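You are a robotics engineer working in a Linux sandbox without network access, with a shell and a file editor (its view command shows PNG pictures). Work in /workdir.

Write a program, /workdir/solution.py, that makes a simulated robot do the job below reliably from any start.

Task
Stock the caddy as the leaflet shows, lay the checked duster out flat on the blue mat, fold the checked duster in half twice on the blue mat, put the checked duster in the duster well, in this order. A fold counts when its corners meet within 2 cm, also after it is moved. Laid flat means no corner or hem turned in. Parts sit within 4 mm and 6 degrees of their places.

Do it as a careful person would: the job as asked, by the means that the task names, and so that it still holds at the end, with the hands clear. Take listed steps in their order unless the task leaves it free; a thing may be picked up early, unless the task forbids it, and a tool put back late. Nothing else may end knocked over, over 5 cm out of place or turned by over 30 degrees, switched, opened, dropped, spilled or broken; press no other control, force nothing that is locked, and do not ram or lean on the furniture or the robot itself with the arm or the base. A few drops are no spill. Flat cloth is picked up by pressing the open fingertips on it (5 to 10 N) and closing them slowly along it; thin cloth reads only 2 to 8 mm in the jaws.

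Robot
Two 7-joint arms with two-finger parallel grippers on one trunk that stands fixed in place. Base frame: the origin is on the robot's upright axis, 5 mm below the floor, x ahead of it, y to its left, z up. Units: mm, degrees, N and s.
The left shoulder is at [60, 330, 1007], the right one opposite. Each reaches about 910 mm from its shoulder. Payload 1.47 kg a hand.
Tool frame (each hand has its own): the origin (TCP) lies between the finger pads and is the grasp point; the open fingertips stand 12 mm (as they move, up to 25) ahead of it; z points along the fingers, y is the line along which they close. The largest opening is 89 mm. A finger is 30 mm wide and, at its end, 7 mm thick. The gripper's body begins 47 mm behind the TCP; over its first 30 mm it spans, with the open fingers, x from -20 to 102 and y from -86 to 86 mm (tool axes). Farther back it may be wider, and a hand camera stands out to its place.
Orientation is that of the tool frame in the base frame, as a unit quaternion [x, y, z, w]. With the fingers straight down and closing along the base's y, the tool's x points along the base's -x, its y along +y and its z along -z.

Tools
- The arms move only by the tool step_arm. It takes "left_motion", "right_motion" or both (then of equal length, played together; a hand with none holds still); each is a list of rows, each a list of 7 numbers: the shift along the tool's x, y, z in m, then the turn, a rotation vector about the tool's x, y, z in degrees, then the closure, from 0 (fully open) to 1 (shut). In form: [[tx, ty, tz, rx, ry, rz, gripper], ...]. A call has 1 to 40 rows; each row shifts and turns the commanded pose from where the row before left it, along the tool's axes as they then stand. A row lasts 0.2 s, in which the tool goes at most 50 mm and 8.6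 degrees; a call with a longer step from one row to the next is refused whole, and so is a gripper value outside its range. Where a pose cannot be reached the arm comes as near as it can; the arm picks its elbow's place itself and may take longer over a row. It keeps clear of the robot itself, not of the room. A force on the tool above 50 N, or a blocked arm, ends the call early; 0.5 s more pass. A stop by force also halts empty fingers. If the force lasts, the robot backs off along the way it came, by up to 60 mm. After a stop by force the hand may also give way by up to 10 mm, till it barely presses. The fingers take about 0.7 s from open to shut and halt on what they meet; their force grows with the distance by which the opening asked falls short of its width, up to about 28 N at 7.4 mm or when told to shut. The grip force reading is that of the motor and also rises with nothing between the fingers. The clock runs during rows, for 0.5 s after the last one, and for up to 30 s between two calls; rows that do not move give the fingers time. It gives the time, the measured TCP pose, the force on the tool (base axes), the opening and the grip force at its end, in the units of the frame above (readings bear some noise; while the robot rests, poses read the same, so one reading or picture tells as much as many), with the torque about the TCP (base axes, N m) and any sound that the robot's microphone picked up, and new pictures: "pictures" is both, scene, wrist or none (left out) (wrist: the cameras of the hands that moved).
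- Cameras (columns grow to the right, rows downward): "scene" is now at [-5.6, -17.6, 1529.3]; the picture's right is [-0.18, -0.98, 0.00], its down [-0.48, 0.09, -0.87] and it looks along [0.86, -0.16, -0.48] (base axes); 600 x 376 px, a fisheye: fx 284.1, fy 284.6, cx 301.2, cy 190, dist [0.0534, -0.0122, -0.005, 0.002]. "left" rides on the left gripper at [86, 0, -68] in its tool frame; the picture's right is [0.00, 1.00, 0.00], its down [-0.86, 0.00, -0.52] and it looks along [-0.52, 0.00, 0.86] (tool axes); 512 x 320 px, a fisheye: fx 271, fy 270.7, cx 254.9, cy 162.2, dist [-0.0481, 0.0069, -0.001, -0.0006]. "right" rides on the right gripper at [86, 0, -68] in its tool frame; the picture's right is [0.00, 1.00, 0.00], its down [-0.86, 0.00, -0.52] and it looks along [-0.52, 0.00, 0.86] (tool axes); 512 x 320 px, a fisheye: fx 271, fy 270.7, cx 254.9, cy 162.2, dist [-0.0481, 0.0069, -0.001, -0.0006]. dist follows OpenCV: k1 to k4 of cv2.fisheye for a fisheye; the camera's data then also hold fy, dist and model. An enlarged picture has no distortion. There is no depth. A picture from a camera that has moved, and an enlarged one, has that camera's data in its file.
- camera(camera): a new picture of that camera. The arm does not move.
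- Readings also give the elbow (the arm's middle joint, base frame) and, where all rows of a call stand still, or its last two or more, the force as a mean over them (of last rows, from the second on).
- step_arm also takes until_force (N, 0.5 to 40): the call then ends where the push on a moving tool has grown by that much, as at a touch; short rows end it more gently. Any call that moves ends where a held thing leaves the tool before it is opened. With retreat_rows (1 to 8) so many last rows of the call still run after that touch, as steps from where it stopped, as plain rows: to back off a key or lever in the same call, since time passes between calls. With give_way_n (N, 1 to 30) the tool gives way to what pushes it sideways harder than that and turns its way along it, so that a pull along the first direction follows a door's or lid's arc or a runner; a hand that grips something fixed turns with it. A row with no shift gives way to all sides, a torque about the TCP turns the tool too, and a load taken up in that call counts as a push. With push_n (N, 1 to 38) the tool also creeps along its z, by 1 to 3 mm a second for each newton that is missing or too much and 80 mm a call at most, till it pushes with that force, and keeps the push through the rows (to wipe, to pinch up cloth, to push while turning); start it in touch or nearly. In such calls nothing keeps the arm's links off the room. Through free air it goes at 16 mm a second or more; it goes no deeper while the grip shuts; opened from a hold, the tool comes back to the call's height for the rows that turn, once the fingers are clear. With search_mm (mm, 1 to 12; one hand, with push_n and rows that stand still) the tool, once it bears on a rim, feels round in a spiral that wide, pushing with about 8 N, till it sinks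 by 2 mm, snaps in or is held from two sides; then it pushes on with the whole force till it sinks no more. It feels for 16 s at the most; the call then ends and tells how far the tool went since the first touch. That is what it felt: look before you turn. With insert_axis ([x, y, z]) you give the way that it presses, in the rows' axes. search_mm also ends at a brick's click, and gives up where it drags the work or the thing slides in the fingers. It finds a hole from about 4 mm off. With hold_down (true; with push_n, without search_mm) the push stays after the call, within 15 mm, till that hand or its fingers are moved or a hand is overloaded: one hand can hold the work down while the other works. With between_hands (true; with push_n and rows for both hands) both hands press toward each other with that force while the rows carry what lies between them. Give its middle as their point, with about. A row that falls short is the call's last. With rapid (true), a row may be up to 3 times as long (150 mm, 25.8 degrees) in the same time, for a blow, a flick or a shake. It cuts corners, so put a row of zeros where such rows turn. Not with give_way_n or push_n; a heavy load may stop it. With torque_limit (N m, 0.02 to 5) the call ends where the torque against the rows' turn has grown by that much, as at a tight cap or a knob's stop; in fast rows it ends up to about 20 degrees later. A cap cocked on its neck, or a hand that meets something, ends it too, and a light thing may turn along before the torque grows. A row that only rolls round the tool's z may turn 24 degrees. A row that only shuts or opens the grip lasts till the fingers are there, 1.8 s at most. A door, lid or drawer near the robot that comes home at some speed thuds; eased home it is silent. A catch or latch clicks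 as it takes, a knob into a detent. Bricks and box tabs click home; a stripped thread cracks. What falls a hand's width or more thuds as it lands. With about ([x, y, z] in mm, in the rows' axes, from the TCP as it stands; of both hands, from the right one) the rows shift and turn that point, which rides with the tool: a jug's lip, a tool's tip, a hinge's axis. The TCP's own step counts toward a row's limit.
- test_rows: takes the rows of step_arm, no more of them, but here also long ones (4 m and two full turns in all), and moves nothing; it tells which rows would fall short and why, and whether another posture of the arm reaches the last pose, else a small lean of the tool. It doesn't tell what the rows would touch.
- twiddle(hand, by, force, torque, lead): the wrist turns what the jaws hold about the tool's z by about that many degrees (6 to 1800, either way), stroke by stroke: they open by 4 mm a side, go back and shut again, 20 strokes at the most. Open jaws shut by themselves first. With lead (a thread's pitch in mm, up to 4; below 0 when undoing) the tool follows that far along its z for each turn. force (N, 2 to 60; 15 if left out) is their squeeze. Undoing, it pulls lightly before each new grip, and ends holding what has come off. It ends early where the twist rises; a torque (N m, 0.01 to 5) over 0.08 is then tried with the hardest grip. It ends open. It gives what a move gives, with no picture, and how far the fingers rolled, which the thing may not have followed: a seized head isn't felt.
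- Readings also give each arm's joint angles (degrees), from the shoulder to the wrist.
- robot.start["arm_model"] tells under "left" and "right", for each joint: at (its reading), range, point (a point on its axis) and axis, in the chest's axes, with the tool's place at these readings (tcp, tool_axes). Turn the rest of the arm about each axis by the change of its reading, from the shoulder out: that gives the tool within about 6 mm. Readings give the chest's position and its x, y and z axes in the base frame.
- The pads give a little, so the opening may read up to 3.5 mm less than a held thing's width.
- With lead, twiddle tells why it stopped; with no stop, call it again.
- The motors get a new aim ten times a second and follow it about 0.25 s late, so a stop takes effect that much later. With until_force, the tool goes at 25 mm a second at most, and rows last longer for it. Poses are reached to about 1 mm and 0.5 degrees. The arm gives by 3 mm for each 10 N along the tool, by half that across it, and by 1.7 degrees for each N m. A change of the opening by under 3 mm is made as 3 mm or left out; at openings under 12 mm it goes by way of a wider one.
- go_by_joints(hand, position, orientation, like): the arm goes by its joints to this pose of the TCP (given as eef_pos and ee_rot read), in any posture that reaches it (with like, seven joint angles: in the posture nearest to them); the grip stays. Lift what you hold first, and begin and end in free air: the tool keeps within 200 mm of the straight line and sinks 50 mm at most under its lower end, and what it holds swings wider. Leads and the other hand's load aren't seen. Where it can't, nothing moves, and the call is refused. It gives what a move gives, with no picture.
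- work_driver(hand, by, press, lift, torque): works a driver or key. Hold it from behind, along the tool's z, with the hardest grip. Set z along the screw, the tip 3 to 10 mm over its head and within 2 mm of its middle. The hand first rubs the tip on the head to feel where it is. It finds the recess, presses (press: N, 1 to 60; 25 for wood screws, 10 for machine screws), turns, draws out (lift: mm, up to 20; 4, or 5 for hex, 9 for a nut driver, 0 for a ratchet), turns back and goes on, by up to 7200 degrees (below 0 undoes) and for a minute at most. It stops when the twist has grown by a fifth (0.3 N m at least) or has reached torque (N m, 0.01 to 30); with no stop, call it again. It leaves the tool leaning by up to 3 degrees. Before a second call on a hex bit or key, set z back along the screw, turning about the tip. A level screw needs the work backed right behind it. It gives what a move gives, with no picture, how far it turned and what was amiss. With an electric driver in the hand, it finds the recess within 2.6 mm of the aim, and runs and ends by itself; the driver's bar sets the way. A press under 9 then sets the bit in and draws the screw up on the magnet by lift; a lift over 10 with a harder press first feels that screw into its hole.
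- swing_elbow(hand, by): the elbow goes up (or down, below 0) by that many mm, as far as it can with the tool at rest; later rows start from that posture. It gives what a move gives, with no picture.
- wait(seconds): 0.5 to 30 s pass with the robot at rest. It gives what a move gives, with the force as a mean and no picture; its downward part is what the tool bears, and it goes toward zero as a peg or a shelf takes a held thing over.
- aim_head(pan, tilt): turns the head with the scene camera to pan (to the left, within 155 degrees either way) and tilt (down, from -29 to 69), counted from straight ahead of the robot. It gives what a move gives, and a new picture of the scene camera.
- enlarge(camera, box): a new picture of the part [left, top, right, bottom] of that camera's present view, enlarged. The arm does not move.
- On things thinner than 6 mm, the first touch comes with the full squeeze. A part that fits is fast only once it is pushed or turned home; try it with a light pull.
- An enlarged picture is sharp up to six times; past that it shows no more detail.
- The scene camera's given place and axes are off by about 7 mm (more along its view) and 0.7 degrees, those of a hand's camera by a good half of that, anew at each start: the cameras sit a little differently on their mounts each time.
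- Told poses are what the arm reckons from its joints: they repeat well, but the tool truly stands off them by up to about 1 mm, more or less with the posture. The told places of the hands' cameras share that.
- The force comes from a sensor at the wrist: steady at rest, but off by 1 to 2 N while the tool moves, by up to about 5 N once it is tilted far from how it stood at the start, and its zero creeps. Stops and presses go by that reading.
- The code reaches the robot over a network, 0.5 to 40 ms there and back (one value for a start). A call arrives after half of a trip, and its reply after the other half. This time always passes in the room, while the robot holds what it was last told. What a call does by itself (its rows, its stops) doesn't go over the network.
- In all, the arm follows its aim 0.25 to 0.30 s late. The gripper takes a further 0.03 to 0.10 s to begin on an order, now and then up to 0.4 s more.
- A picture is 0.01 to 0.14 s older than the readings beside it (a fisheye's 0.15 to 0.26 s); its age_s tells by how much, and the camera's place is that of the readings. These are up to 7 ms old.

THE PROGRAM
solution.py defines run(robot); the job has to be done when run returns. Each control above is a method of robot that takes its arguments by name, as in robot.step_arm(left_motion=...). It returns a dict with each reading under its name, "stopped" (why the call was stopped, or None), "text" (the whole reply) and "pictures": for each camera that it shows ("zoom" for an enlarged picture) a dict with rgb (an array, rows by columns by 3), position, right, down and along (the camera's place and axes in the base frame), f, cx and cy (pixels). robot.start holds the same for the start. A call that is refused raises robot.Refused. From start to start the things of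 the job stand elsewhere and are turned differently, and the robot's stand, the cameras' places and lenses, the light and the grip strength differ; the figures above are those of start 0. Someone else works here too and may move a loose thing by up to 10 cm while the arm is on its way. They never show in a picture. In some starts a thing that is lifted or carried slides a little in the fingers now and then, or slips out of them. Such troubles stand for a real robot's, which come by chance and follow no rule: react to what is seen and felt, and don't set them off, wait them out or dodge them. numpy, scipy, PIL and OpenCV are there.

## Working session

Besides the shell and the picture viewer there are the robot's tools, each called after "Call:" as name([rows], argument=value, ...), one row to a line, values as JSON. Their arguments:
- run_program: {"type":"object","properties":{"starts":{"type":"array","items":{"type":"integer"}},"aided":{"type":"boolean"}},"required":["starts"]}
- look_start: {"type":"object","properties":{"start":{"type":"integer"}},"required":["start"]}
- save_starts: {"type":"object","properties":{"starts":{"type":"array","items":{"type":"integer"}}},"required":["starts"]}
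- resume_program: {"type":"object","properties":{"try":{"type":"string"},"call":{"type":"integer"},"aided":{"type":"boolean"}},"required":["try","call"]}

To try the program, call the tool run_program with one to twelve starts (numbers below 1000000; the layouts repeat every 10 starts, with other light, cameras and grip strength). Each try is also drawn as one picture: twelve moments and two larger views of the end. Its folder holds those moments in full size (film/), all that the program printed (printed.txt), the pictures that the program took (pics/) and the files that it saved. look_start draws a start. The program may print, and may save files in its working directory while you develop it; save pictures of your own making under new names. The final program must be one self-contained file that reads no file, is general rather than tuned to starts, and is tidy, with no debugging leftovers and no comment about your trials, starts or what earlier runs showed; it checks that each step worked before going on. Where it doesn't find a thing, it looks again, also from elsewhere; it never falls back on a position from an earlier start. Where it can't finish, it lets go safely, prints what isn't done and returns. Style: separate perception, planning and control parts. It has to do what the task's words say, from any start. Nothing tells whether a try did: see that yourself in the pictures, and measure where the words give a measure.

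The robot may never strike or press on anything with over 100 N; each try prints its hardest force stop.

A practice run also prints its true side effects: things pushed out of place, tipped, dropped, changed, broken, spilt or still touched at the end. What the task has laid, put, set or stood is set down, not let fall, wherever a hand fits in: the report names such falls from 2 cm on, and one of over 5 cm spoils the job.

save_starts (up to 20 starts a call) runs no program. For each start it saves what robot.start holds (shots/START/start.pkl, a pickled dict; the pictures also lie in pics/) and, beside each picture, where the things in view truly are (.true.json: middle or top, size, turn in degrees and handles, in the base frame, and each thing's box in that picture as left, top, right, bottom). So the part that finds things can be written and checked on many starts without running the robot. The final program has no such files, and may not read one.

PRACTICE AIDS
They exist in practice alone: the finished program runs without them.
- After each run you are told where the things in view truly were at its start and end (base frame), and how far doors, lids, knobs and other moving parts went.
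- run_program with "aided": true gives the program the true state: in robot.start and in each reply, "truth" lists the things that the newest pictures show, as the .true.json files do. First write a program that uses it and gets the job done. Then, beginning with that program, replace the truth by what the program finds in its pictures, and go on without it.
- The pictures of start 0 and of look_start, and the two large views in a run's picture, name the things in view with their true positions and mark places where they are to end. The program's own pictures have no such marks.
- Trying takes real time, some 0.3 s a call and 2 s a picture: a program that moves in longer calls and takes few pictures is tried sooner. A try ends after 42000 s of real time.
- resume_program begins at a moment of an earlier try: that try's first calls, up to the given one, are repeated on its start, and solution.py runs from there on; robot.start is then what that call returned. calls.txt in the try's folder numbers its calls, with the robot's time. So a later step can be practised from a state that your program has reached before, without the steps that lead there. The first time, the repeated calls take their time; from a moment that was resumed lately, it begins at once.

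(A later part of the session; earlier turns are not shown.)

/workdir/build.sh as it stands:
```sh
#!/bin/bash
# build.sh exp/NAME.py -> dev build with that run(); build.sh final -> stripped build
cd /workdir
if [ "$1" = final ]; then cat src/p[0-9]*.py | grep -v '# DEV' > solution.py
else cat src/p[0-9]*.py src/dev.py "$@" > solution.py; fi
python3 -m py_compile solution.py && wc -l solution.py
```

```bash
cd /workdir && sed -n 1,493p src/p94_duster.py
```

```text
# ======================================================================================
# The job: the duster
# ======================================================================================

TIP_DEPTH, DEEP_DEPTH, SPREADING_ROUNDS = 19, 28, 20
# The bluntness from which a corner's tip is taken to curl upward, and to be turned in.
CURLED_UP, TURNED_IN = 6, 17
# How far a folded layer may be seen to jut out; its curled tip may lie a few mm farther off.
MOST_JUTTING = 15


class ClothHandler:
    """Looks at the duster, pinches it and lets it go."""

    def __init__(self, site):
        self.site, self.arms, self.mat = site, site.arms, site.mat
        self.ahead, self.left = site.mat.R[:, 0], site.mat.R[:, 1]
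        sheet = self.look()
        self.warmth, foot = sheet.warmth, leaflet_foot(sheet.view, self.mat)
        self.leaflet = [box.placed(self.mat) for box in leaflet_boxes(foot)]
        self.relief = site.relief(self.leaflet)
        # Where its far left corner is to lie (in the mat's frame): as nearly between the arms as the mat allows.
        self.far_hem = min(115, foot - 40)
        self.left_hem = float(np.clip(100 - self.mat.p[1], 100, 215))
        DEV["D"] = self; log("foot", foot, self.far_hem, self.left_hem)  # DEV

    def outline_in(self, view, near=None):
        """The duster on the mat; near the table's front edge, with what juts out over it."""
        if near is not None and self.mat.local(near)[0] < TABLE_EDGE + 30:
            frame = self.mat * Pose([TABLE_EDGE + 35, -4, 0])
            return Silhouette(view, frame, (90, MAT_SIZE[1] / 2 + 10), least_light=0.5, near=near)
        return Silhouette(view, self.mat * Pose([-6, -4, 0]), MAT_SIZE / 2 + [7, 10], near=near)

    def look(self, hands=HANDS):
        """The duster on the mat, seen from the head with these hands out of the way."""
        self.arms.park({hand: CLEAR_OF_MAT[hand] for hand in hands})
        DEV["tag"] = "s"  # DEV
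        sheet = self.outline_in(self.site.cameras.look("scene", self.mat.p, 300))
        log_cloth(self, sheet)  # DEV
        return sheet

    def refind(self, view, tip, reach):
        found = self.outline_in(view, tip.p + 8 * tip.inward).refind(tip, reach)
        if found is None:
            raise Trouble("the duster has been moved")
        return found

    def approach(self, paths):
        """Moves these hands, while a hand that has nothing to do goes out of their way."""
        idle = {hand: CLEAR_OF_MAT[hand] for hand in HANDS if not self.arms.holds(hand)
                and norm(self.arms.pose(hand).p - CLEAR_OF_MAT[hand].p) > 10}
        self.arms.travel({**idle, **paths}, settle=3)

    def view_from_above(self, hand, point, radius):
        self.arms.closure[hand] = 0.0
        self.approach({hand: peek_pose(hand, point)})
        DEV["tag"] = "peek"  # DEV
        return self.site.cameras.look(hand, point, radius)

    def close_view(self, tip):
        """A tip as the nearer hand's camera sees it from straight above, where its height does not matter."""
        hand = min(HANDS, key=lambda side: abs(norm(tip.p - SHOULDERS[side]) - 650))
        return self.view_from_above(hand, tip.p, 100)

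    def peek(self, tip):
        return self.refind(self.close_view(tip), tip, 35)

    def hover(self, pinches):
        for hand, pinch in pinches.items():
            self.arms.closure[hand] = closure_for(pinch.opening)
        self.approach({hand: pinch.pose.shifted(160 * UP) for hand, pinch in pinches.items()})
        self.arms.move({hand: pinch.pose.shifted(PINCH_HOVER * UP) for hand, pinch in pinches.items()}, settle=3)

    def set_down(self, pinches):
        arms = self.arms
        for hand, pinch in pinches.items():
            arms.closure[hand] = closure_for(pinch.opening)
        arms.move({hand: [pinch.pose.shifted(rise * UP - pinch.shift) for rise in (35, 9)]
                   for hand, pinch in pinches.items()}, speed=90)
        for hand in pinches:
            arms.touch(hand, arms.pose(hand).shifted(-25 * UP), 3, speed=12)

    def stroke(self, pinches, force, opening):
        """Sets the fingertips down and moves them along the cloth to this opening."""
        arms = self.arms
        self.set_down(pinches)
        arms.press_and_grip({hand: pinch.shift for hand, pinch in pinches.items()}, force, opening)
        forces = [arms.force(hand) for hand in pinches]  # DEV
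        arms.firm_up(pinches, 9)
        arms.lift(pinches, 14, 60)
        log("gather" if opening == 0 else "smooth", DEV["n"], [(h, self.mat.local(p.point)[:2], tool_coordinates(h, p.pose)[3:].round(), p.opening, arms.opening(h)) for h, p in pinches.items()], forces)  # DEV

    def gather(self, pinches):
        self.stroke(pinches, 7, 0)

    def take(self, pinches, reach=35):
        """Pinches tips one after the other, each where the hand's camera finds it."""
        self.hover(pinches)
        for hand, pinch in pinches.items():
            for deeper in (0, 4, 9, 16):
                DEV["tag"] = "hover"  # DEV
                view = self.site.cameras.look(hand, pinch.tip.p, 65 + reach)
                aimed = pinch.aimed_at(self.refind(view, pinch.tip, reach), deeper)
                if any(arm_gap(aimed, Option(side, self.arms.pose(side), 0)) < -8 for side in HANDS if side != hand):
                    raise Trouble("the hands are in each other's way")
                self.gather({hand: aimed})
                if self.arms.opening(hand) > DOUBLED_CLOTH:
                    break
                self.arms.move({hand: aimed.pose.shifted(6 * UP)}, speed=60)
                self.arms.grip({hand: aimed.opening})
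                self.arms.move({hand: pinch.pose.shifted(PINCH_HOVER * UP)}, speed=120, settle=3)
            else:
                raise Trouble("the duster could not be pinched")

    def rise(self, hands):
        self.arms.lift(hands, 30, 60)
        self.arms.lift(hands, 170, 200)

    def release(self, hands):
        self.arms.grip(dict.fromkeys(hands, RELEASE_OPENING))
        self.arms.play(self.arms.rows_along({hand: [self.arms.pose(hand) * Pose(-32 * UP)] for hand in hands}, 50))
        self.arms.grip(dict.fromkeys(hands, 3 * RELEASE_OPENING))
        self.arms.lift(hands, 150, 200)

    def lay_down(self, paths, speed):
        """Follows the paths, lets go at their ends and rises."""
        self.arms.move(paths, speed=speed, loaded=True)
        log_truth(self, "down")  # DEV
        self.release(paths)

    def carry(self, pinches, paths):
        """Pinches the cloth and lays it down along the paths."""
        self.hover(pinches)
        self.stroke(pinches, 5, 0)
        if not all(map(self.arms.holds, pinches)):
            raise Trouble("the fingers did not catch the duster")
        self.lay_down(paths, 90)

    def shove(self, points, motions, opening):
        """Presses open fingers on the cloth at these points, from left to right, and slides it through the motions."""
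        crews = [[hand] for hand in HANDS] if len(points) == 2 else [HANDS]
        presses = choose([[press for hand in crew
                           for press in shoving_options(hand, point, self.left, opening, motions, self.relief)]
                          for crew, point in zip(crews, points)])
        self.hover(presses)
        self.set_down(presses)
        self.arms.wipe({hand: [motion * self.arms.pose(hand) for motion in motions] for hand in presses}, 3)
        log("slid", [(h, p.tilt, self.arms.force(h)) for h, p in presses.items()])  # DEV
        self.rise(presses)
        return self.look()

    def let_go(self):
        """Frees the hands: they back away from the table's edge, or trail what they hold onto the mat, and rise."""
        arms = self.arms
        arms.aims.clear()
        for hand in HANDS:
            if np.all(self.mat.local(arms.pose(hand).p)[::2] < (TABLE_EDGE, 50)):
                arms.grip({hand: max(arms.opening(hand), 30)})
                arms.play(arms.rows_along({hand: [arms.pose(hand).shifted(-40 * self.ahead)]}, 50))
        self.raise_empty_hands()
        for hand, other in itertools.permutations(HANDS):
            if arms.holds(other) and not arms.holds(hand):
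                arms.play(arms.rows_along({hand: [CLEAR_OF_MAT[hand]]}, 120))
        for _ in range(3):
            poses = {hand: arms.pose(hand) for hand in HANDS if arms.holds(hand)}
            if poses and not arms.play(arms.rows_along(plan_putting_back(poses, self.mat), 100)):
                self.release(poses)
        arms.grip(dict.fromkeys(HANDS, 30))
        self.raise_empty_hands()

    def raise_empty_hands(self):
        arms, level = self.arms, self.mat.p[2] + 180
        arms.lift([hand for hand in HANDS if not arms.holds(hand) and arms.pose(hand).p[2] < level], 170, 120)


class Spreader(ClothHandler):
    """Turns the heap into a flat square."""

    def spread(self, loose_side=180):
        """Lays the duster out flat and true; gives it and its corners. A heap is first taken at loose_side."""
        setbacks = smoothings = refusals = 0
        for attempt in range(SPREADING_ROUNDS):
            corners = None
            try:
                sheet = self.fetch()
                if sheet.lies_open(20):
                    sheet, corners = self.smooth_corners(sheet)
                    smoothings += 1
                if corners and sheet.lies_open(13):
                    if self.suits_folding(sheet, corners, refusals):
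                        record(self, "FLAT", corners); log("FLAT")  # DEV
                        return sheet, corners
                    refusals += 1
                rank = setbacks // 2 + (smoothings % 3 == 0 and bool(corners))
                pinches, yaws = self.take_hem(sheet, corners, rank) or self.draw_out(sheet, loose_side)
                self.lay_out(pinches, yaws, self.stretch(pinches, yaws))
                setbacks = 0
            except Trouble:
                setbacks += 1
                log("TROUBLE", traceback.format_exc().splitlines()[-1])  # DEV
                self.let_go()
                if setbacks == 7:
                    raise
            loose_side = 180 + 70 * np.sin(2 * attempt + 1)
        raise Trouble("the duster does not lie flat")

    def fetch(self):
        """Gives the duster on the mat, after bringing it back from the table's edge, the well or the way to it."""
        for _ in range(3):
            sheet = self.look()
            if sheet.share > 0.12 and self.mat.local(sheet.middle)[1] < 190:
                depths = self.mat.local(sheet.outline)[:, 0]
                if np.sum(depths < TABLE_EDGE + 5) > 100 and depths.max() < self.far_hem - 25:
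                    return self.shove(sheet.inner_points()[:1], [Pose(45 * self.ahead)], 80)
                return sheet
            self.arms.park(PARKED)
            frame = self.site.caddy * Pose([-30, -110, 5])
            sheet = Silhouette(self.site.cameras.look("scene", frame.p, 300), frame, (190, 220), 0.72 * self.warmth)
            self.carry(*plan_fetching(sheet.inner_points(), self.relief))
        raise Trouble("the duster does not come back onto the mat")

    def smooth_corners(self, sheet):
        """Measures the corners closely and smooths blunt ones; gives the sheet and, if all four show, the corners."""
        for tolerances in ((8, -np.inf, -np.inf, 8), (14,) * 4, (np.inf,) * 4):
            sheet = sheet if self.lies_square(sheet) else self.straighten(sheet)
            try:
                corners = [self.peek(corner) for corner in sheet.corners]
            except Trouble:
                return sheet, None
            log("peek", DEV["n"], [(self.mat.local(t.p)[:2].round(), round(t.bluntness)) for t in corners]); DEV["quad"] = sheet; record(self, "PEEK", corners)  # DEV
            blunt = [corner for corner, tolerance in zip(corners, tolerances) if corner.bluntness > tolerance]
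            if not blunt:
                return sheet, corners
            for corner in blunt:
                self.smooth(corner)
            sheet = self.look()

    def smooth(self, corner):
        """Strokes a corner outward. Its tip may cling to the finger, so the other hand holds the cloth down after."""
        plan = plan_smoothing(corner, self.relief)
        if plan:
            (hand, stroke), (other, pin) = plan.items()
            self.hover(plan)
            self.stroke({hand: stroke}, 5, SMOOTHING_SPAN)
            self.arms.move({other: pin.pose.shifted(20 * UP)}, speed=90)
            self.arms.press([other], 9, rows=14, hold_down=True)
            self.arms.lift([hand], SMOOTHING_LIFT, 80)
            log("lifted", self.arms.force(hand), self.arms.force(other))  # DEV
            self.rise([other])

    def lies_square(self, sheet):
        """Whether an open cloth lies wholly on the mat, and along its sides."""
        return np.all(np.abs(self.mat.local(sheet.outline)[:, :2]) < MAT_SIZE / 2) and abs(sheet.skew()) < 12

    def straighten(self, sheet):
        goal = self.mat([self.far_hem - DUSTER_SIZE / 2 + 6, self.left_hem - DUSTER_SIZE / 2, 0])
        lead = sheet.middle + 70 * unit(goal - sheet.middle)
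        return self.shove([lead], [displacement(sheet.middle, goal, -sheet.skew())], 80)

    def suits_folding(self, sheet, corners, leniency):
        """Whether the cloth lies flat and true, and has a far corner that will not gape once it is turned over."""
        log("misfit", fold_misfit(sheet.quad()), fold_misfit(np.array([c.apex for c in corners])), self.lies_square(sheet))  # DEV
        return (max(corner.bluntness for corner in corners) <= TURNED_IN + leniency / 2 and self.lies_square(sheet)
                and fold_misfit(sheet.quad()) < 10 + 2 * leniency and sheet.share > 1 - leniency / 200
                and fold_misfit([corner.apex for corner in corners]) < 15 + 2 * leniency
                and max(corner.bluntness for corner in corners[1:3]) > CURLED_UP - leniency ** 2)

    def draw_out(self, sheet, side):
        """Lifts the heap by its tip on this side and trails it across the mat; the left hand takes the trailing end."""
        pinches = choose([tip_options("right", sheet.extreme(toward(side)), DEEP_DEPTH, self.relief)])
        stations = [(pinches["right"].point + 180 * UP, pinches["right"].yaw),
                    *((self.mat([-60, y, z]), -30) for y, z in ((190, 390), (165, 340), (20, 150), (-60, 85)))]
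        path = plan_route(pinches, {"right": stations}, self.relief)["right"]
        self.take(pinches, reach=60)
        self.arms.move({"right": path[:2]}, speed=180, settle=4)
        self.arms.move({"right": path[2:]}, speed=140)
        tail = self.look(["left"]).extreme(self.left)
        left = choose([tip_options("left", tail, DEEP_DEPTH, self.relief), [Option("right", path[-1], 0)]],
                      rises=(0, PINCH_HOVER, 160))["left"]
        self.take({"left": left}, reach=60)
        return {"left": left, **pinches}, {"left": -45, "right": 45}

    def take_hem(self, sheet, corners, rank):
        """Pinches the two tips that most likely are the ends of a hem, or the pair of this rank after them, if any.

        Gives the pinches and how each is to be turned. Once all corners show, the blunter ones are taken.
        """
        if sheet.share < 0.42:
            return None
        if corners:
            pairs = [((a.bluntness + b.bluntness) / 30, (a, b)) for a, b in zip(corners, corners[1:] + corners[:1])]
        else:
            pairs = [(sheet.hem_likeness(a, b), (a, b)) for a, b in itertools.combinations(sheet.tips(), 2)
                     if norm(a.p - b.p) > 130]
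        plans = []
        for merit, pair in sorted(pairs, key=lambda scored: -scored[0])[:5]:
            for tips in (dict(zip(HANDS, pair)), dict(zip(HANDS, pair[::-1]))):
                line = unit(tips["left"].p - tips["right"].p)
                face = np.sign(np.cross(line, sheet.middle - tips["right"].p)[2])
                goals = {hand: Tip(self.mat([self.far_hem, y, 0]), face * unit(-self.ahead + side * self.left))
                         for hand, y, side in (("left", self.left_hem, -1), ("right", self.left_hem - DUSTER_SIZE, 1))}
                if line @ self.left > -0.3:
                    with contextlib.suppress(Trouble):
                        pinches = choose([tip_options(hand, tip, TIP_DEPTH if tip.trueness > 0.55 else DEEP_DEPTH,
                                                      self.relief, goals[hand]) for hand, tip in tips.items()],
                                         rises=(0, -PINCH_HOVER))
                        cost = sum(pinch.cost for pinch in pinches.values()) / 500 - 0.1 * line @ self.left
                        plans.append((merit - cost, pinches, goals))
                        log("   pair", [(self.mat.local(t.p)[:2].round(), t.trueness) for t in tips.values()], merit, cost)  # DEV
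        if len(plans) <= rank:
            return None
        _, pinches, goals = sorted(plans, key=lambda plan: -plan[0])[rank]
        self.take(pinches, reach=50)
        return pinches, {hand: pinches[hand].yaw_for(goal.inward, goal.p) for hand, goal in goals.items()}

    def stretch(self, pinches, yaws):
        """Lifts the cloth and draws the hands apart until it is taut; gives the width between them."""
        held = np.array([self.arms.pose(hand)(pinches[hand].pose.local(pinches[hand].point)) for hand in HANDS])
        held[:, 2] = self.mat.p[2] + 110
        slack = np.clip(norm(held[0] - held[1]), 130, 215)
        goals, stations = self.mat([(-80, 185, 310), (-80, 185 - slack, 310)]), {}
        for k, hand in enumerate(HANDS):
            yaw = tool_coordinates(hand, self.arms.pose(hand))[3]
            stations[hand] = [(wheeling(held, goals, share)[k], yaw + share * (yaws[hand] - yaw))
                              for share in (0.1, 0.3, 0.5, 0.75, 1)]
        paths = plan_route(pinches, stations, self.relief)
        self.arms.move(paths, speed=160, loaded=True)
        self.arms.touch("right", paths["right"][-1].shifted((slack - 420) * self.left), 2.5)
        width = norm(self.arms.pose("left")([0, 0, 25]) - self.arms.pose("right")([0, 0, 25]))
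        log("width", width, self.arms.force("right"), [self.arms.opening(h) for h in HANDS])  # DEV
        if min(map(self.arms.opening, HANDS)) < 1:
            raise Trouble("the duster slipped out of the fingers")
        return width

    def lay_out(self, pinches, yaws, width):
        """Lets the cloth hang in front of the table and draws it over the edge onto the mat."""
        inset = norm(pinches["left"].point - pinches["left"].tip.p) / np.sqrt(2)
        end = self.far_hem - inset - np.interp(width, (285, 335), (0, 45))
        left = min(max(self.left_hem - inset, width - 205), 195)
        stations = {hand: [(self.mat([x, left + offset, z]), yaws[hand])
                           for x, z in ((-250, 295), (-250, 200), (-150, 90), (end - 40, 22), (end, 4))]
                    for hand, offset in (("left", 0), ("right", 4 - width))}
        self.lay_down(plan_route(pinches, stations, self.relief), 140)


class Folder(Spreader):
    """Folds the duster: takes its near hem over the table's edge, turns it over and lays that hem on the other one."""

    def swivel(self, sheet, width, way=1):
        """Slides cloth of this width to the mat's front with a quarter turn to the left (1) or the right (-1)."""
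        quad, goal = sheet.quad(), self.mat([width / 2 - 180, np.clip(-self.mat.p[1], 0, 95), 0])
        middle, spin, room = quad.mean(0), 90 * way - sheet.skew(), MAT_SIZE / 2 + 5 - norm(quad[2] - quad[0]) / 2
        pivot = self.mat([*np.clip(self.mat.local(goal)[:2], -room, room), 0])
        stations = ((pivot, spin / 20), (pivot, spin / 2), (pivot, spin * 0.9), (goal, spin))
        return self.shove([middle], [displacement(middle, *station) for station in stations], 80)

    def push_over_edge(self, sheet, layers):
        """Slides the cloth until its near hem juts out over the table's edge; gives the head's view and the corners."""
        right, left = self.peek(sheet.corners[0]).p, self.peek(sheet.corners[3]).p
        middle, along = (right + left) / 2, unit(left - right)
        side = min(self.mat.local(middle)[1], 170 - norm(left - right) / 2)
        goal = self.mat([TABLE_EDGE - OVERHANGS[layers], side, 0])
        motion, inward = displacement(middle, goal, heading(self.left) - heading(along)), np.cross(along, UP)
        if layers == 1:
            slid = self.shove([left + 60 * inward - 50 * along, right + 60 * inward + 50 * along], [motion], 60)
        else:
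            slid = self.shove([middle + 75 * inward], [motion], 80)
        DEV["F"] = dict(K0=self.mat.local(true_corners()), n0=DEV["n"], rigid=self.mat.local(motion(np.array([left, right])))) if DEV["truth"] else {}  # DEV
        return slid.view, [self.peek(Tip(motion(corner.p), motion.R @ corner.inward)) for corner in sheet.corners]

    def scoop(self, grips, layers):
        """Raises the lower fingers under the jutting hem at these places, and shuts the upper ones on it."""
        arms = self.arms
        arms.closure.update(dict.fromkeys(grips, closure_for(SCOOP_OPENING)))
        self.approach(side_paths(self.relief, grips, [(-10, 30, 170, 0)], SCOOP_OPENING))
        for _ in range(2):
            path = functools.partial(side_paths, self.relief, grips)
            arms.move(path(SCOOPING, SCOOP_OPENING), speed=70, settle=0)
            joints(self, "low"); wrists(self, "under", hands=grips)  # DEV
            arms.move(path(RAISING, SCOOP_OPENING), speed=30, settle=1)
            wrists(self, "scooped", hands=grips)  # DEV
            arms.move_and_grip(path([(0, 3, 2, 0)], 36), 36, 30)
            arms.move_and_grip(path([(0, 0, 3, 0)]), 0, 12)
            arms.firm_up(grips, 19)
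            wrists(self, "shut", hands=grips); DEV["F"]["op"] = [arms.opening(h) for h in HANDS]  # DEV
            grips = {hand: grip for hand, grip in grips.items()
                     if not 0.8 * LAYER * layers < arms.opening(hand) < LAYER * layers + 2.5}
            if not grips:
                return
            arms.move_and_grip(side_paths(self.relief, grips, [(-3, 5, 0, 0)], 36), 36, 30)
            arms.move_and_grip(side_paths(self.relief, grips, [(-32, 45, 20, 0)], SCOOP_OPENING), SCOOP_OPENING, 50)
        raise Trouble("the fingers did not catch the hem")

    def take_corners(self, sheet, layers, hands):
        """Grips the near corners by their faces; gives the head's view and the corners from before, and the grips.

        Only the open cloth is wide enough for both hands to do so at once.
        """
        for _ in range(3):
            if not sheet.has_layers(layers):
                break
            try:
                view, corners = self.push_over_edge(sheet, layers)
                grips = {hand: vec(SCOOP_X, self.mat.local(corners[k].p)[1] - OUTWARD[hand] * SCOOP_DEPTHS[layers], 0)
                         for hand, k in zip(hands, (3, 0))}
                for crew in [hands] if layers == 1 else [[hand] for hand in hands]:
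                    self.scoop({hand: grips[hand] for hand in crew}, layers)
                return view, corners, grips
            except Trouble:
                log("TROUBLE", traceback.format_exc().splitlines()[-1])  # DEV
                self.let_go()
                sheet = self.fetch()
        raise Trouble("the duster's corners could not be taken")

    def fold(self, sheet, layers, weights):
        """Folds the near half of the cloth onto the far half; weights tell how much the left and right side matter."""
        arms, mat, relief = self.arms, self.mat, self.relief
        before, (right, far_right, far_left, left), grips = self.take_corners(sheet, layers, HANDS)
        held, free = mat.local([left.apex, right.apex]), mat.local([far_left.apex, far_right.apex])
        arms.move(side_paths(relief, grips, PULLING), speed=80, loaded=True)
        joints(self, "pulled"); DEV["tag"] = "pulled"  # DEV
        after = self.site.cameras.look("scene", mat.p, 300)
        pulled = mat.local([follow_corner(corner, before, after, mat.R @ PULLED) for corner in (far_left, far_right)])
        spin = heading(pulled[0] - pulled[1]) - heading(free[0] - free[1])
        pull = displacement(free.mean(0), pulled.mean(0) + CREEP, spin)
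        motion = pull * best_fold(held, free, weights)
        places = {hand: motion(grip) for hand, grip in grips.items()}
        DEV["F"].update(tips=[mat.local(arms.pose(h)([0, 0, 25])) for h in HANDS], held=held, free=free, pulled=pulled, grips=grips, places=places, aimed=motion(held), K1=mat.local(true_corners()), n1=DEV["n"]) if DEV["truth"] else None  # DEV
        arms.move(plan_turning_over(relief, grips, places), speed=75, loaded=True)
        wrists(self, "down"); joints(self, "down"); log_truth(self, "down"); DEV["F"].update(K2=mat.local(true_corners()), tips2=[mat.local(arms.pose(h)([0, 0, 25])) for h in HANDS]) if DEV["truth"] else None  # DEV
        if min(map(arms.opening, HANDS)) < 0.7:
            raise Trouble("the duster slipped out of the fingers")
        arms.move_and_grip(side_paths(relief, places, WITHDRAWING[:1], SIDE_RELEASE), SIDE_RELEASE, 20)
        arms.move(side_paths(relief, places, WITHDRAWING[1:2], SIDE_RELEASE), speed=60, settle=0)
        arms.move(side_paths(relief, places, WITHDRAWING[2:], SIDE_RELEASE), settle=0)
        return self.look()

    def press_crease(self, sheet):
        """Presses both ends of the near side down, so that no loop stands there."""
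        right, _, _, left = sheet.quad()
        along = unit(left - right)
        points = np.array([left - 48 * along, right + 48 * along]) + 10 * np.cross(along, UP)
        presses = choose([pinch_options(hand, point, along, 60, self.relief) for hand, point in zip(HANDS, points)])
        self.hover(presses)
        self.arms.move({hand: press.pose.shifted(22 * UP) for hand, press in presses.items()}, speed=90)
        self.arms.press(HANDS, 6, rows=16)
        self.rise(HANDS)
        return self.look()

    def corners_meet(self, square):
        """Whether no corner juts out of the stack, and the fingertips feel all its layers within 2 cm of its point."""
        view, heights = self.close_view(square.corners[3]), []
        corner = self.refind(view, square.corners[3], 35)
        log("CHECK setback", self.outline_in(view).setback(corner), round(corner.bluntness), round(corner.lopsidedness))  # DEV
        if max(corner.bluntness, abs(corner.lopsidedness), self.outline_in(view).setback(corner)) >= MOST_JUTTING:
            return False
        self.arms.closure["left"] = 1.0
        self.approach({"left": probing_pose("left", corner, 45).shifted(60 * UP)})
        for depth in (45, 17):
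            pose = probing_pose("left", corner, depth)
            self.arms.move({"left": [pose.shifted(rise * UP) for rise in (35, 12)]}, speed=90, settle=1)
            self.arms.press(["left"], 5)
            heights.append(self.arms.pose("left").p[2])
            self.arms.lift(["left"], 30, 60)
        self.arms.lift(["left"], 150, 200)
        DEV["probes"] = heights; DEV["v1"] = self.mat.local(corner.p); log("CHECK", heights[1] - heights[0])  # DEV
        return heights[1] > heights[0] - LAYER / 2

    def fold_twice(self, sheet, corners):
        """Leaves a square with the duster's four corners at the near left.

        The far corner that curls up the more ends on top, where it is turned over and curls toward the others.
        """
        left_on_top = corners[2].bluntness > min(corners[1].bluntness - 2, CURLED_UP + 4)
        strip = self.fold(sheet, 1, (1, 1))
        record(self, "F1", strip); log("LEFT ON TOP", left_on_top)  # DEV
        if not strip.has_layers(2):
            raise Trouble("the first fold went wrong")
        strip = self.swivel(self.press_crease(strip), DUSTER_SIZE, 1 if left_on_top else -1)
        record(self, "TURNED", strip)  # DEV
        square = self.fold(strip, 2, (1, 0.2) if left_on_top else (0.2, 1))
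        record(self, "F2", square)  # DEV
        if not square.has_layers(4):
            raise Trouble("the second fold went wrong")
        for _ in range(1 if left_on_top else 2):
            square = self.swivel(square, DUSTER_SIZE / 2)
        if not self.corners_meet(square):
            raise Trouble("the duster's corners do not meet")
        return self.look()
```

```bash
cd /workdir && ls -d */ && d=$(ls -d */138_start254* 2>/dev/null); echo $d; ls $d; sed -n 540,570p $d/calls.txt | cut -c1-260; grep -n "def plan_stowing" -A 32 src/p75_clothplan.py; grep -n "SCOOP\|OVERHANGS\|RAISING" src/p75_clothplan.py src/p6_plan.py
```

```text
__pycache__/
exp/
old/
pics/
runs/
shots/
src/
src_040/
src_064/
src_090/
src_094/
src_097/
src_104/
src_109/
src_110/
src_111/
src_117/
src_120/
src_122/
src_133/
start0/
tmp/
runs/138_start254
calls.txt
film
film.png
pics
printed.txt
solution.py
540 1115.4 s enlarge
541 1119.2 s step_arm
542 1119.2 s enlarge
543 1121.0 s step_arm
544 1121.1 s enlarge
545 1125.8 s step_arm
546 1125.9 s enlarge
547 1130.0 s step_arm
548 1134.2 s step_arm
549 1136.5 s step_arm
550 1138.7 s step_arm
551 1141.2 s step_arm
552 1142.7 s step_arm
553 1144.0 s step_arm
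554 1151.4 s step_arm
555 1153.3 s step_arm
556 1154.1 s step_arm
557 1155.6 s step_arm
558 1156.7 s step_arm
559 1158.2 s step_arm
560 1161.8 s step_arm
561 1161.8 s enlarge
562 1164.8 s step_arm
563 1164.8 s enlarge
564 1166.8 s step_arm
267:def plan_stowing(pose, caddy, relief):
268-    """The left hand's path from pose: it leads the held corners to the well, and across it."""
269-    hold = Pinch("left", pose, 0, pose(fingertip_lead(0) * UP), pose.R[:, 1], 0, np.zeros(3))
270-    stations = [(caddy(point), caddy.yaw + way + 45, (0, -25), (1.5, 1)) for point, way in STOWING_TRAIL]
271-    return plan_route({"left": hold}, {"left": stations}, relief)
src/p75_clothplan.py:209:OVERHANGS, SCOOP_DEPTHS = {1: 15, 2: 18, 4: 22}, {1: 28, 2: 32, 4: 36}
src/p75_clothplan.py:210:SCOOP_X, SCOOP_OPENING, SIDE_RELEASE = TABLE_EDGE - 19, 85, 30
src/p75_clothplan.py:213:SCOOPING = ((-32, 5, 70, 0), (-32, 5, -40, 0), (-1, 5, -40, 0))
src/p75_clothplan.py:214:RAISING = ((0, 5, -30, 0), (0, 5, -18, 0), (0, 5, 0, 0))
```

```bash
cd /workdir; cat mksite.py; cat mk.sh; cat exp/none.py
```

```text
import sys,glob,pickle,numpy as np
S={}
for run in [r for a in sys.argv[1:] for r in sorted(glob.glob('/workdir/runs/'+a))]:
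    m={};w={}
    for f in sorted(glob.glob(f'{run}/v*.pkl')):
        d=pickle.load(open(f,'rb')); w[d['name']]=np.array(d['white']).tolist(); m={k:np.array(v).tolist() for k,v in d['mounts'].items()}
        key=tuple(d['mat'][0].tolist()) if 'mat' in d else None
    S[key]=([a.tolist() for a in d['caddy']],[a.tolist() for a in d['mat']],m,w,run[-11:])
open('/workdir/tmp/site.py','w').write(f'''def resume_site(robot):
    site = DEV["site"] = Site(robot); site.cameras.aim_head(8, 48); S = {S}
    c, m, mo, w, name = S[min(S, key=lambda k: norm(true_frame("blue mat").p + [0, 0, 2] - k))]; log("site", name)
    site.caddy, site.mat = Pose(*c), Pose(*m)
    site.cameras.mounts = {{k: np.array(v) for k, v in mo.items()}}; site.cameras.whites = {{k: np.array(v) for k, v in w.items()}}
    return site
''')

#!/bin/bash
# mk.sh LIB 'python line(s)': resume build
cd /workdir; cat > exp/g4.py <<F
def main(robot):
    site = resume_site(robot); site.parts = {p: p.seat(site.caddy) for p in PARTS}; D = Stower(site); A = D.arms; M = D.mat
    $2
run = guarded(main)
F
./build.sh tmp/site.py $1 exp/g4.py >/dev/null
```

```bash
cd /workdir && cat src/dev.py; sed -n 1,75p src/p90_site.py; grep -n "class Cameras" -A 45 src/p8_control.py; sed -n 205,271p src/p75_clothplan.py
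```

```text
# ---------------- DEV ONLY ----------------
import pickle, builtins, time, traceback, os
np.set_printoptions(precision=1, suppress=True, linewidth=200)
DEV = dict(truth={}, time=0.0, calls=0, n=0, log=None, all=[])
def _f(a):
    if isinstance(a, (float, np.floating)): return f"{a:.2f}"
    if isinstance(a, Pose): return f"<{a.p} yaw {a.yaw:.1f} z {a.R[:,2].round(2).tolist()}>"
    if isinstance(a, (list, tuple)): return "[" + " ".join(_f(x) for x in a) + "]"
    if isinstance(a, dict): return "{" + " ".join(f"{k}:{_f(x)}" for k, x in a.items()) + "}"
    return str(a)
def log(*a):
    if DEV["log"] is None: return builtins.print(*map(_f, a)) if DEV.get("echo") else None
    builtins.print(f"c{DEV['calls']} t{DEV['time']:.0f}", *map(_f, a), file=DEV["log"], flush=True)
class Spy:
    def __init__(self, robot):
        self.robot, self.start, self.Refused = robot, robot.start, robot.Refused
        DEV["log"] = open("log.txt", "w"); self.note(robot.start)
    def note(self, r):
        DEV["time"] = r.get("time", DEV["time"])
        if "left_elbow" in r:
            with open("states.pkl", "ab") as f: pickle.dump(dict(call=DEV["calls"], **{k: v for k, v in r.items() if k.startswith(("left_", "right_"))}), f)
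        if r.get("pictures") and r.get("truth"):
            DEV["all"] = r["truth"]
            for t in r["truth"]: DEV["truth"][t["name"]] = t
    def __getattr__(self, name):
        def call(**kw):
            r = getattr(self.robot, name)(**kw); DEV["calls"] += 1; self.note(r); return r
        return call
def keep_view(name, picture, view, cams):
    DEV["n"] += 1; view.number = DEV["n"]
    site = DEV.get("site")
    fr = {k: (f.p, f.R) for k, f in (("caddy", site.caddy), ("mat", site.mat)) if f is not None} if site else {}
    pic = dict(picture); pic["rgb"] = cv2.imencode(".png", picture["rgb"])[1]
    pickle.dump(dict(name=name, picture=pic, mount=cams.mounts[name], mounts=cams.mounts, white=cams.whites[name], truth=DEV["all"], call=DEV["calls"], tag=DEV.get("tag"),
                     hands={h: (cams.arms.pose(h).p, cams.arms.pose(h).R, cams.arms.opening(h)) for h in HANDS}, **fr), open(f"v{DEV['n']:03d}.pkl", "wb"))
def true_frame(name):
    t = DEV["truth"].get(name)
    return t and Pose(t["top"], turn_z(t["yaw"] + 90))
def off_truth(frame, name):
    t = true_frame(name)
    return None if t is None else np.r_[frame.p - t.p, wrap(frame.yaw - t.yaw)]
def true_corners():
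    t = DEV["truth"].get("checked duster")
    return None if t is None else np.array(t["own_corners"])
def guarded(main):
    def run(robot):
        try: main(Spy(robot))
        except Exception as e:
            log(traceback.format_exc()); builtins.print("EXC", repr(e)[:200])
    return run
def cloth_truth(mat):
    t = DEV["truth"].get("checked duster")
    return "" if t is None else str(mat.local(true_corners()).round().astype(int).tolist()).replace(" ", "") + f" open {t['lies_open']} top {int(t['top_z'] - mat.p[2])}"
def log_cloth(D, sheet):
    log("LOOK", sheet.view.number, f"share {sheet.share:.2f}", sheet.sides().round().astype(int), f"rag {sheet.raggedness():.0f}", "|", cloth_truth(D.mat))
def log_truth(D, tag):
    if not DEV["truth"]: return
    DEV["tag"] = tag; v = D.site.cameras.look("scene", D.mat.p if norm(D.arms.pose("left").p - D.site.caddy.p) > 150 else D.site.caddy.p, 300)
    log("  ", tag, v.number, cloth_truth(D.mat))
def spread_of(tag):
    K = true_corners(); d = norm(K[:, None] - K); M = DEV["site"].mat; L = M.local(K)
    if tag == "F1":
        o = np.argsort(L[:, 1]); log("RESULT F1", (L[o[0]] - L[o[1]]).round(), (L[o[2]] - L[o[3]]).round(), round(d[o[0], o[1]]), round(d[o[2], o[3]]))
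    else: log("RESULT", tag, round(d.max()), str((L - at_height(L.mean(0), L[:, 2].min())).round().astype(int).tolist()).replace(" ", ""))
def part_error(part, pose, full=False):
    T = [t for t in DEV["all"] if t["name"].split()[-1] == part.name.split()[-1]]
    if pose is None or not T: return "-"
    t = min(T, key=lambda t: norm(pose.p - t["centre"])); tilt = np.degrees(np.arccos(np.clip(pose.R[2, 2], -1, 1)))
    if full: return f"{pose.p - t['centre']} yaw {wrap(pose.yaw - t['yaw'] + 90, 180):.1f} tilt {tilt:.0f}/{t['tilt']}"
    return f"{norm(pose.p - t['centre']):.1f}" + (f"(t{tilt:.0f}/{t['tilt']})" if abs(tilt - t["tilt"]) > 3 else "")
def record(D, tag, what):
    if not DEV["truth"]: return
    rec = dict(tag=tag, call=DEV["calls"], F=DEV.get("F"), V={k: DEV.get(k) for k in ("how", "v1", "v2")})
    if tag in ("pinched", "first"):
        log_truth(D, tag); rec.update(points={h: D.mat.local(p.point) for h, p in what.items()}, tilt={h: p.tilt for h, p in what.items()}, op={h: D.arms.opening(h) for h in what})
    elif tag in ("FLAT", "PEEK"): rec.update(seen=D.mat.local([c.p for c in what]), blunt=[c.bluntness for c in what], quad=D.mat.local([c.p for c in DEV["quad"].corners]), qn=DEV["quad"].view.number)
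    elif what is None: rec.update(at=D.mat.local(DEV["at"]))
    else: rec.update(seen=D.mat.local([c.p for c in what.corners]), share=what.share, rag=what.raggedness(), probes=DEV.get("probes"))
    K = D.mat.local(true_corners()); t = DEV["truth"]["checked duster"]; rec.update(K=K, n=DEV["n"], open=t["lies_open"], top=t["top_z"] - D.mat.p[2])
    d = norm(K[:, None] - K)
    if tag in ("F1", "TURNED", "F2", "READY", "WELL", "PROBED", "WPROBED"): log("RESULT", tag, np.sort(d, 1)[:, 1].max().round() if tag in ("F1", "TURNED") else d.max().round(), cloth_truth(D.mat) if tag == "WELL" else "")
    with open("rec.pkl", "ab") as f: pickle.dump(rec, f)
def joints(D, tag): log("J", tag, [np.round(D.arms.state[f"{h}_joint angles"]).astype(int).tolist() for h in HANDS])
def wrists(D, tag, r=60, hands=HANDS):
    DEV["tag"] = tag; v = [D.site.cameras.look(h, D.arms.pose(h)([0, 0, 25]), r).number for h in hands] if tag in DEV.get("shots", ()) else None
    log("  ", tag, v, cloth_truth(D.mat) if v else "", [D.mat.local(D.arms.pose(h)([0, 0, 25])) for h in HANDS], [D.arms.opening(h) for h in HANDS], [D.arms.force(h) for h in HANDS])


# ======================================================================================
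# The job: finding the workplace
# ======================================================================================

WORK_AHEAD = vec(700, 150, 755)


class Site:
    """The robot with its workplace: where the caddy and the mat are, and how the cameras sit."""

    def __init__(self, robot):
        self.arms = Arms(robot)
        self.cameras = Cameras(robot, self.arms)
        self.caddy = self.mat = None
        self.parts = {}

    def obstacles(self, without=None):
        """The boxes of the caddy, its board and the parts as last seen."""
        return ([box.placed(self.caddy) for box in CADDY + BOARD]
                + [part.box(pose) for part, pose in self.parts.items() if part is not without])

    def relief(self, more=(), without=None, margin=4):
        return Relief(self.mat, [*self.obstacles(without), *more], margin)

    def follow_caddy(self, view):
        """Takes note if the caddy has been shifted."""
        hidden_by = [part.box(pose) for part, pose in self.parts.items()]
        frame, support = fit_model(view, self.caddy, CADDY_RIMS, (5, 3, 2), (10, 10, 0.01, 2), hidden_by)
        log("caddy", frame.p - self.caddy.p, frame.yaw - self.caddy.yaw, support)  # DEV
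        if support < 0.5:
            guess = match_model(view, CADDY_MODEL, self.caddy, (290, 400), (0,), range(-30, 31, 2))
            frame, support = fit_model(view, guess, CADDY_RIMS, (8, 5, 3, 2), (30, 30, 0.01, 5), hidden_by)
        if support > 0.5 and norm(frame(CADDY[0].corners()) - self.caddy(CADDY[0].corners())).max() > 1.5:
            self.caddy = frame

    def survey(self):
        self.arms.park(PARKED)
        for pan, tilt in ((8, 48), (25, 44), (-12, 44)):
            self.cameras.aim_head(pan, tilt)
            view = self.cameras.look("scene", turn_z(pan - 8) @ WORK_AHEAD, 650)
            around, yaws = Pose(WORK_AHEAD), range(-20, 21, 2)
            self.caddy = match_model(view, CADDY_MODEL, around, (400, 800), (0,), yaws)
            self.mat = match_model(view, MAT_MODEL, around.shifted(TABLE_LEVEL * UP), (400, 900), (0,), yaws)
            if self.calibrate_hands() and self.calibrate_head():
                return
        raise Trouble("the caddy and the mat were not found")

    def calibrate_hands(self):
        """The left camera looks at the caddy and the right one at the mat, each from four sides."""
        frames = {"left": self.caddy * Pose([0, 130, 0]), "right": self.mat * Pose([0, 0, 65])}
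        views = {hand: [] for hand in HANDS}
        for at, yaw, lean in (((-70, -30, 200), -80, (10, -12)), ((-180, 0, 210), 0, (58, 0)),
                              ((-70, 30, 200), 80, (10, 12)), ((-60, 0, 200), 0, (25, 0))):
            self.arms.move({hand: within_reach(hand, frames[hand] * tool_pose(at, yaw, lean)) for hand in HANDS},
                           settle=3)
            for hand in HANDS:
                views[hand].append(self.cameras.look(hand, frames[hand].p, 300))
        supports = self.fit_hands(views)
        log("hands", supports, self.cameras.mounts, off_truth(self.caddy, "duster well"), off_truth(self.mat, "blue mat"))  # DEV
        self.arms.park(PARKED)
        return min(supports) > 0.55

    def fit_hands(self, views):
        mounts = self.cameras.mounts
        mounts["left"], self.caddy, first = calibrate(views["left"], CADDY_MODEL, self.caddy, 24)
        level = Pose([*self.mat.p[:2], self.caddy.p[2] + TABLE_LEVEL], self.mat.R)
        mounts["right"], self.mat, second = calibrate(views["right"], MAT_MODEL, level, 0)
        return first, second

    def calibrate_head(self):
        """Finds the head camera's mounting error from the caddy and the mat, whose places are known by now."""
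        views = [self.cameras.look("scene", self.caddy([0, 70, 0]), 270), self.cameras.look("scene", self.mat.p, 320)]
        self.cameras.mounts["scene"], support = fit_mount(views, (CADDY_MODEL, MAT_MODEL), (self.caddy, self.mat))
188:class Cameras:
189-    """Takes enlarged pictures and keeps what is known of each camera's mounting error and colour cast."""
190-
191-    def __init__(self, robot, arms):
192-        self.robot, self.arms = robot, arms
193-        self.mounts = {name: np.zeros(6) for name in ("scene", *HANDS)}
194-        self.whites, self.lenses, self.places = {}, {}, {}
195-        for hand in HANDS:
196-            picture = robot.start["pictures"].get(hand) or robot.camera(camera=hand)["pictures"][hand]
197-            self.lenses[hand], self.places[hand] = picture, arms.pose(hand).inverse() * told_pose(picture)
198-
199-    def aim_head(self, pan, tilt):
200-        self.lenses["scene"] = self.robot.aim_head(pan=pan, tilt=tilt)["pictures"]["scene"]
201-        self.places["scene"] = told_pose(self.lenses["scene"])
202-
203-    def look(self, name, target, radius):
204-        """An enlarged view of what lies within radius of target."""
205-        lens = self.lenses[name]
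206-        local = (self.arms.pose(name) * self.places[name] if name in HANDS else self.places[name]).local(target)
207-        size = vec(*lens["rgb"].shape[1::-1])
208-        half = np.clip(lens["f"] * np.arctan2(radius, norm(local)), size[0] / 12, size[1] / 2)
209-        middle = np.clip(fisheye_pixel(lens, local), half, size - half)
210-        box = [int(round(v)) for v in (*(middle - half), *(middle + half))]
211-        picture = self.robot.enlarge(camera=name, box=box)["pictures"]["zoom"]
212-        view = View(picture, self.mounts[name], screens=[box for hand in HANDS for box in self.arms.shape(hand)])
213-        view.balance(self.whites.setdefault(name, white_point(view)))
214-        keep_view(name, picture, view, self)  # DEV
215-        return view
    return max(abs((corners[1] - corners[0]) @ line), abs((corners[2] - corners[3]) @ line))


# A hem that juts out over the table's front edge is taken by its faces, from the sides. Places are in the mat's frame.
OVERHANGS, SCOOP_DEPTHS = {1: 15, 2: 18, 4: 22}, {1: 28, 2: 32, 4: 36}
SCOOP_X, SCOOP_OPENING, SIDE_RELEASE = TABLE_EDGE - 19, 85, 30
OUTWARD = {"left": 1, "right": -1}
# Stations of the lower fingertips: how far ahead, outward and up, and by how much the hem has been turned over.
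SCOOPING = ((-32, 5, 70, 0), (-32, 5, -40, 0), (-1, 5, -40, 0))
RAISING = ((0, 5, -30, 0), (0, 5, -18, 0), (0, 5, 0, 0))
PULLING = ((-5, -1, 25, 10), (-75, -1, 70, 35))
WITHDRAWING = ((0, 4, 11, 180), (0, 48, 37, 180), (-20, 60, 110, 160), (-40, 80, 220, 100))
# The share of the way from there to the free corners, the height and the turn.
TURNING_OVER = ((0.26, 115, 65), (0.5, 145, 95), (0.74, 100, 130), (0.93, 50, 160), (0.985, 28, 172), (1, 16, 180))
# How far the free corners follow the pull, and how far they creep as the upper half comes down.
PULLED, CREEP = vec(-98, 0, 0), vec(3.5, 0, 0)
# Where the held corners pass in the caddy's frame, and the heading in which the cloth trails there.
STOWING_TRAIL = (((-195, -215, 45), -80), ((-150, -100, 52), -120), ((-85, -15, 48), -140), ((-20, 37, 28), -140),
                 ((32, 63, 5), -135))


def side_pose(hand, relief, tip, roll, opening=0):
    """A tool pose that points inward with the lower fingertip at tip. As it rolls, the camera passes underneath.

    It stands steeper or higher where something is in the way. It points a little ahead where it is below the
    table's edge, and where the arm is too short.
    """
    side, mat = OUTWARD[hand], relief.mat
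    for stretch, rise, lean, ahead in itertools.product((0, 24), (0, 6, 12), range(56, 44, -2), range(0, 25, 2)):
        way = mat.yaw - side * (90 - stretch - ahead - np.interp(tip[2], (-30, -18), (10, 0)))
        R = tool_pose(mat.p, way + side * (90 + roll), lean * toward(way)).R
        pose = Pose(mat(tip + rise * UP) - R @ [0, -np.sign(R[2, 1]) * opening / 2, fingertip_lead(opening)], R)
        if spare_reach(hand, pose) > 5 and (tip[0] < TABLE_EDGE or relief.under_hand(pose, opening) > 0):
            return pose
    raise Trouble(f"the {hand} hand cannot get to the hem")


def side_paths(relief, places, stations, opening=0):
    """For each hand its poses at these stations, counted from its place."""
    return {hand: [side_pose(hand, relief, place + vec(x, OUTWARD[hand] * y, z), roll, opening)
                   for x, y, z, roll in stations] for hand, place in places.items()}


def best_fold(held, free, weights):
    """The half turn about a crease that brings the held corners nearest to the free ones."""
    middle = np.average((held + free) / 2, 0, weights)
    folds = [Pose(middle, turn(180 * toward(way))) * Pose(-middle) for way in np.arange(75, 105, 0.2)]
    return min(folds, key=lambda fold: norm(fold(held) - free) ** 2 @ weights)


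def plan_turning_over(relief, grips, places):
    """The arcs round the crease on which the hands go from the end of the pull to their places, the hem just slack."""
    starts = {hand: grip + [PULLING[-1][0], 0, 0] for hand, grip in grips.items()}
    mean_span, paths = np.mean([norm(places[hand] - starts[hand]) for hand in HANDS]), {}
    for hand, start in starts.items():
        span = places[hand] - start
        scale = norm(span) / mean_span
        paths[hand] = [side_pose(hand, relief, start + share * span + [0, -OUTWARD[hand], scale * z], roll)
                       for share, z, roll in TURNING_OVER]
    return paths


def plan_stowing(pose, caddy, relief):
    """The left hand's path from pose: it leads the held corners to the well, and across it."""
    hold = Pinch("left", pose, 0, pose(fingertip_lead(0) * UP), pose.R[:, 1], 0, np.zeros(3))
    stations = [(caddy(point), caddy.yaw + way + 45, (0, -25), (1.5, 1)) for point, way in STOWING_TRAIL]
    return plan_route({"left": hold}, {"left": stations}, relief)
```

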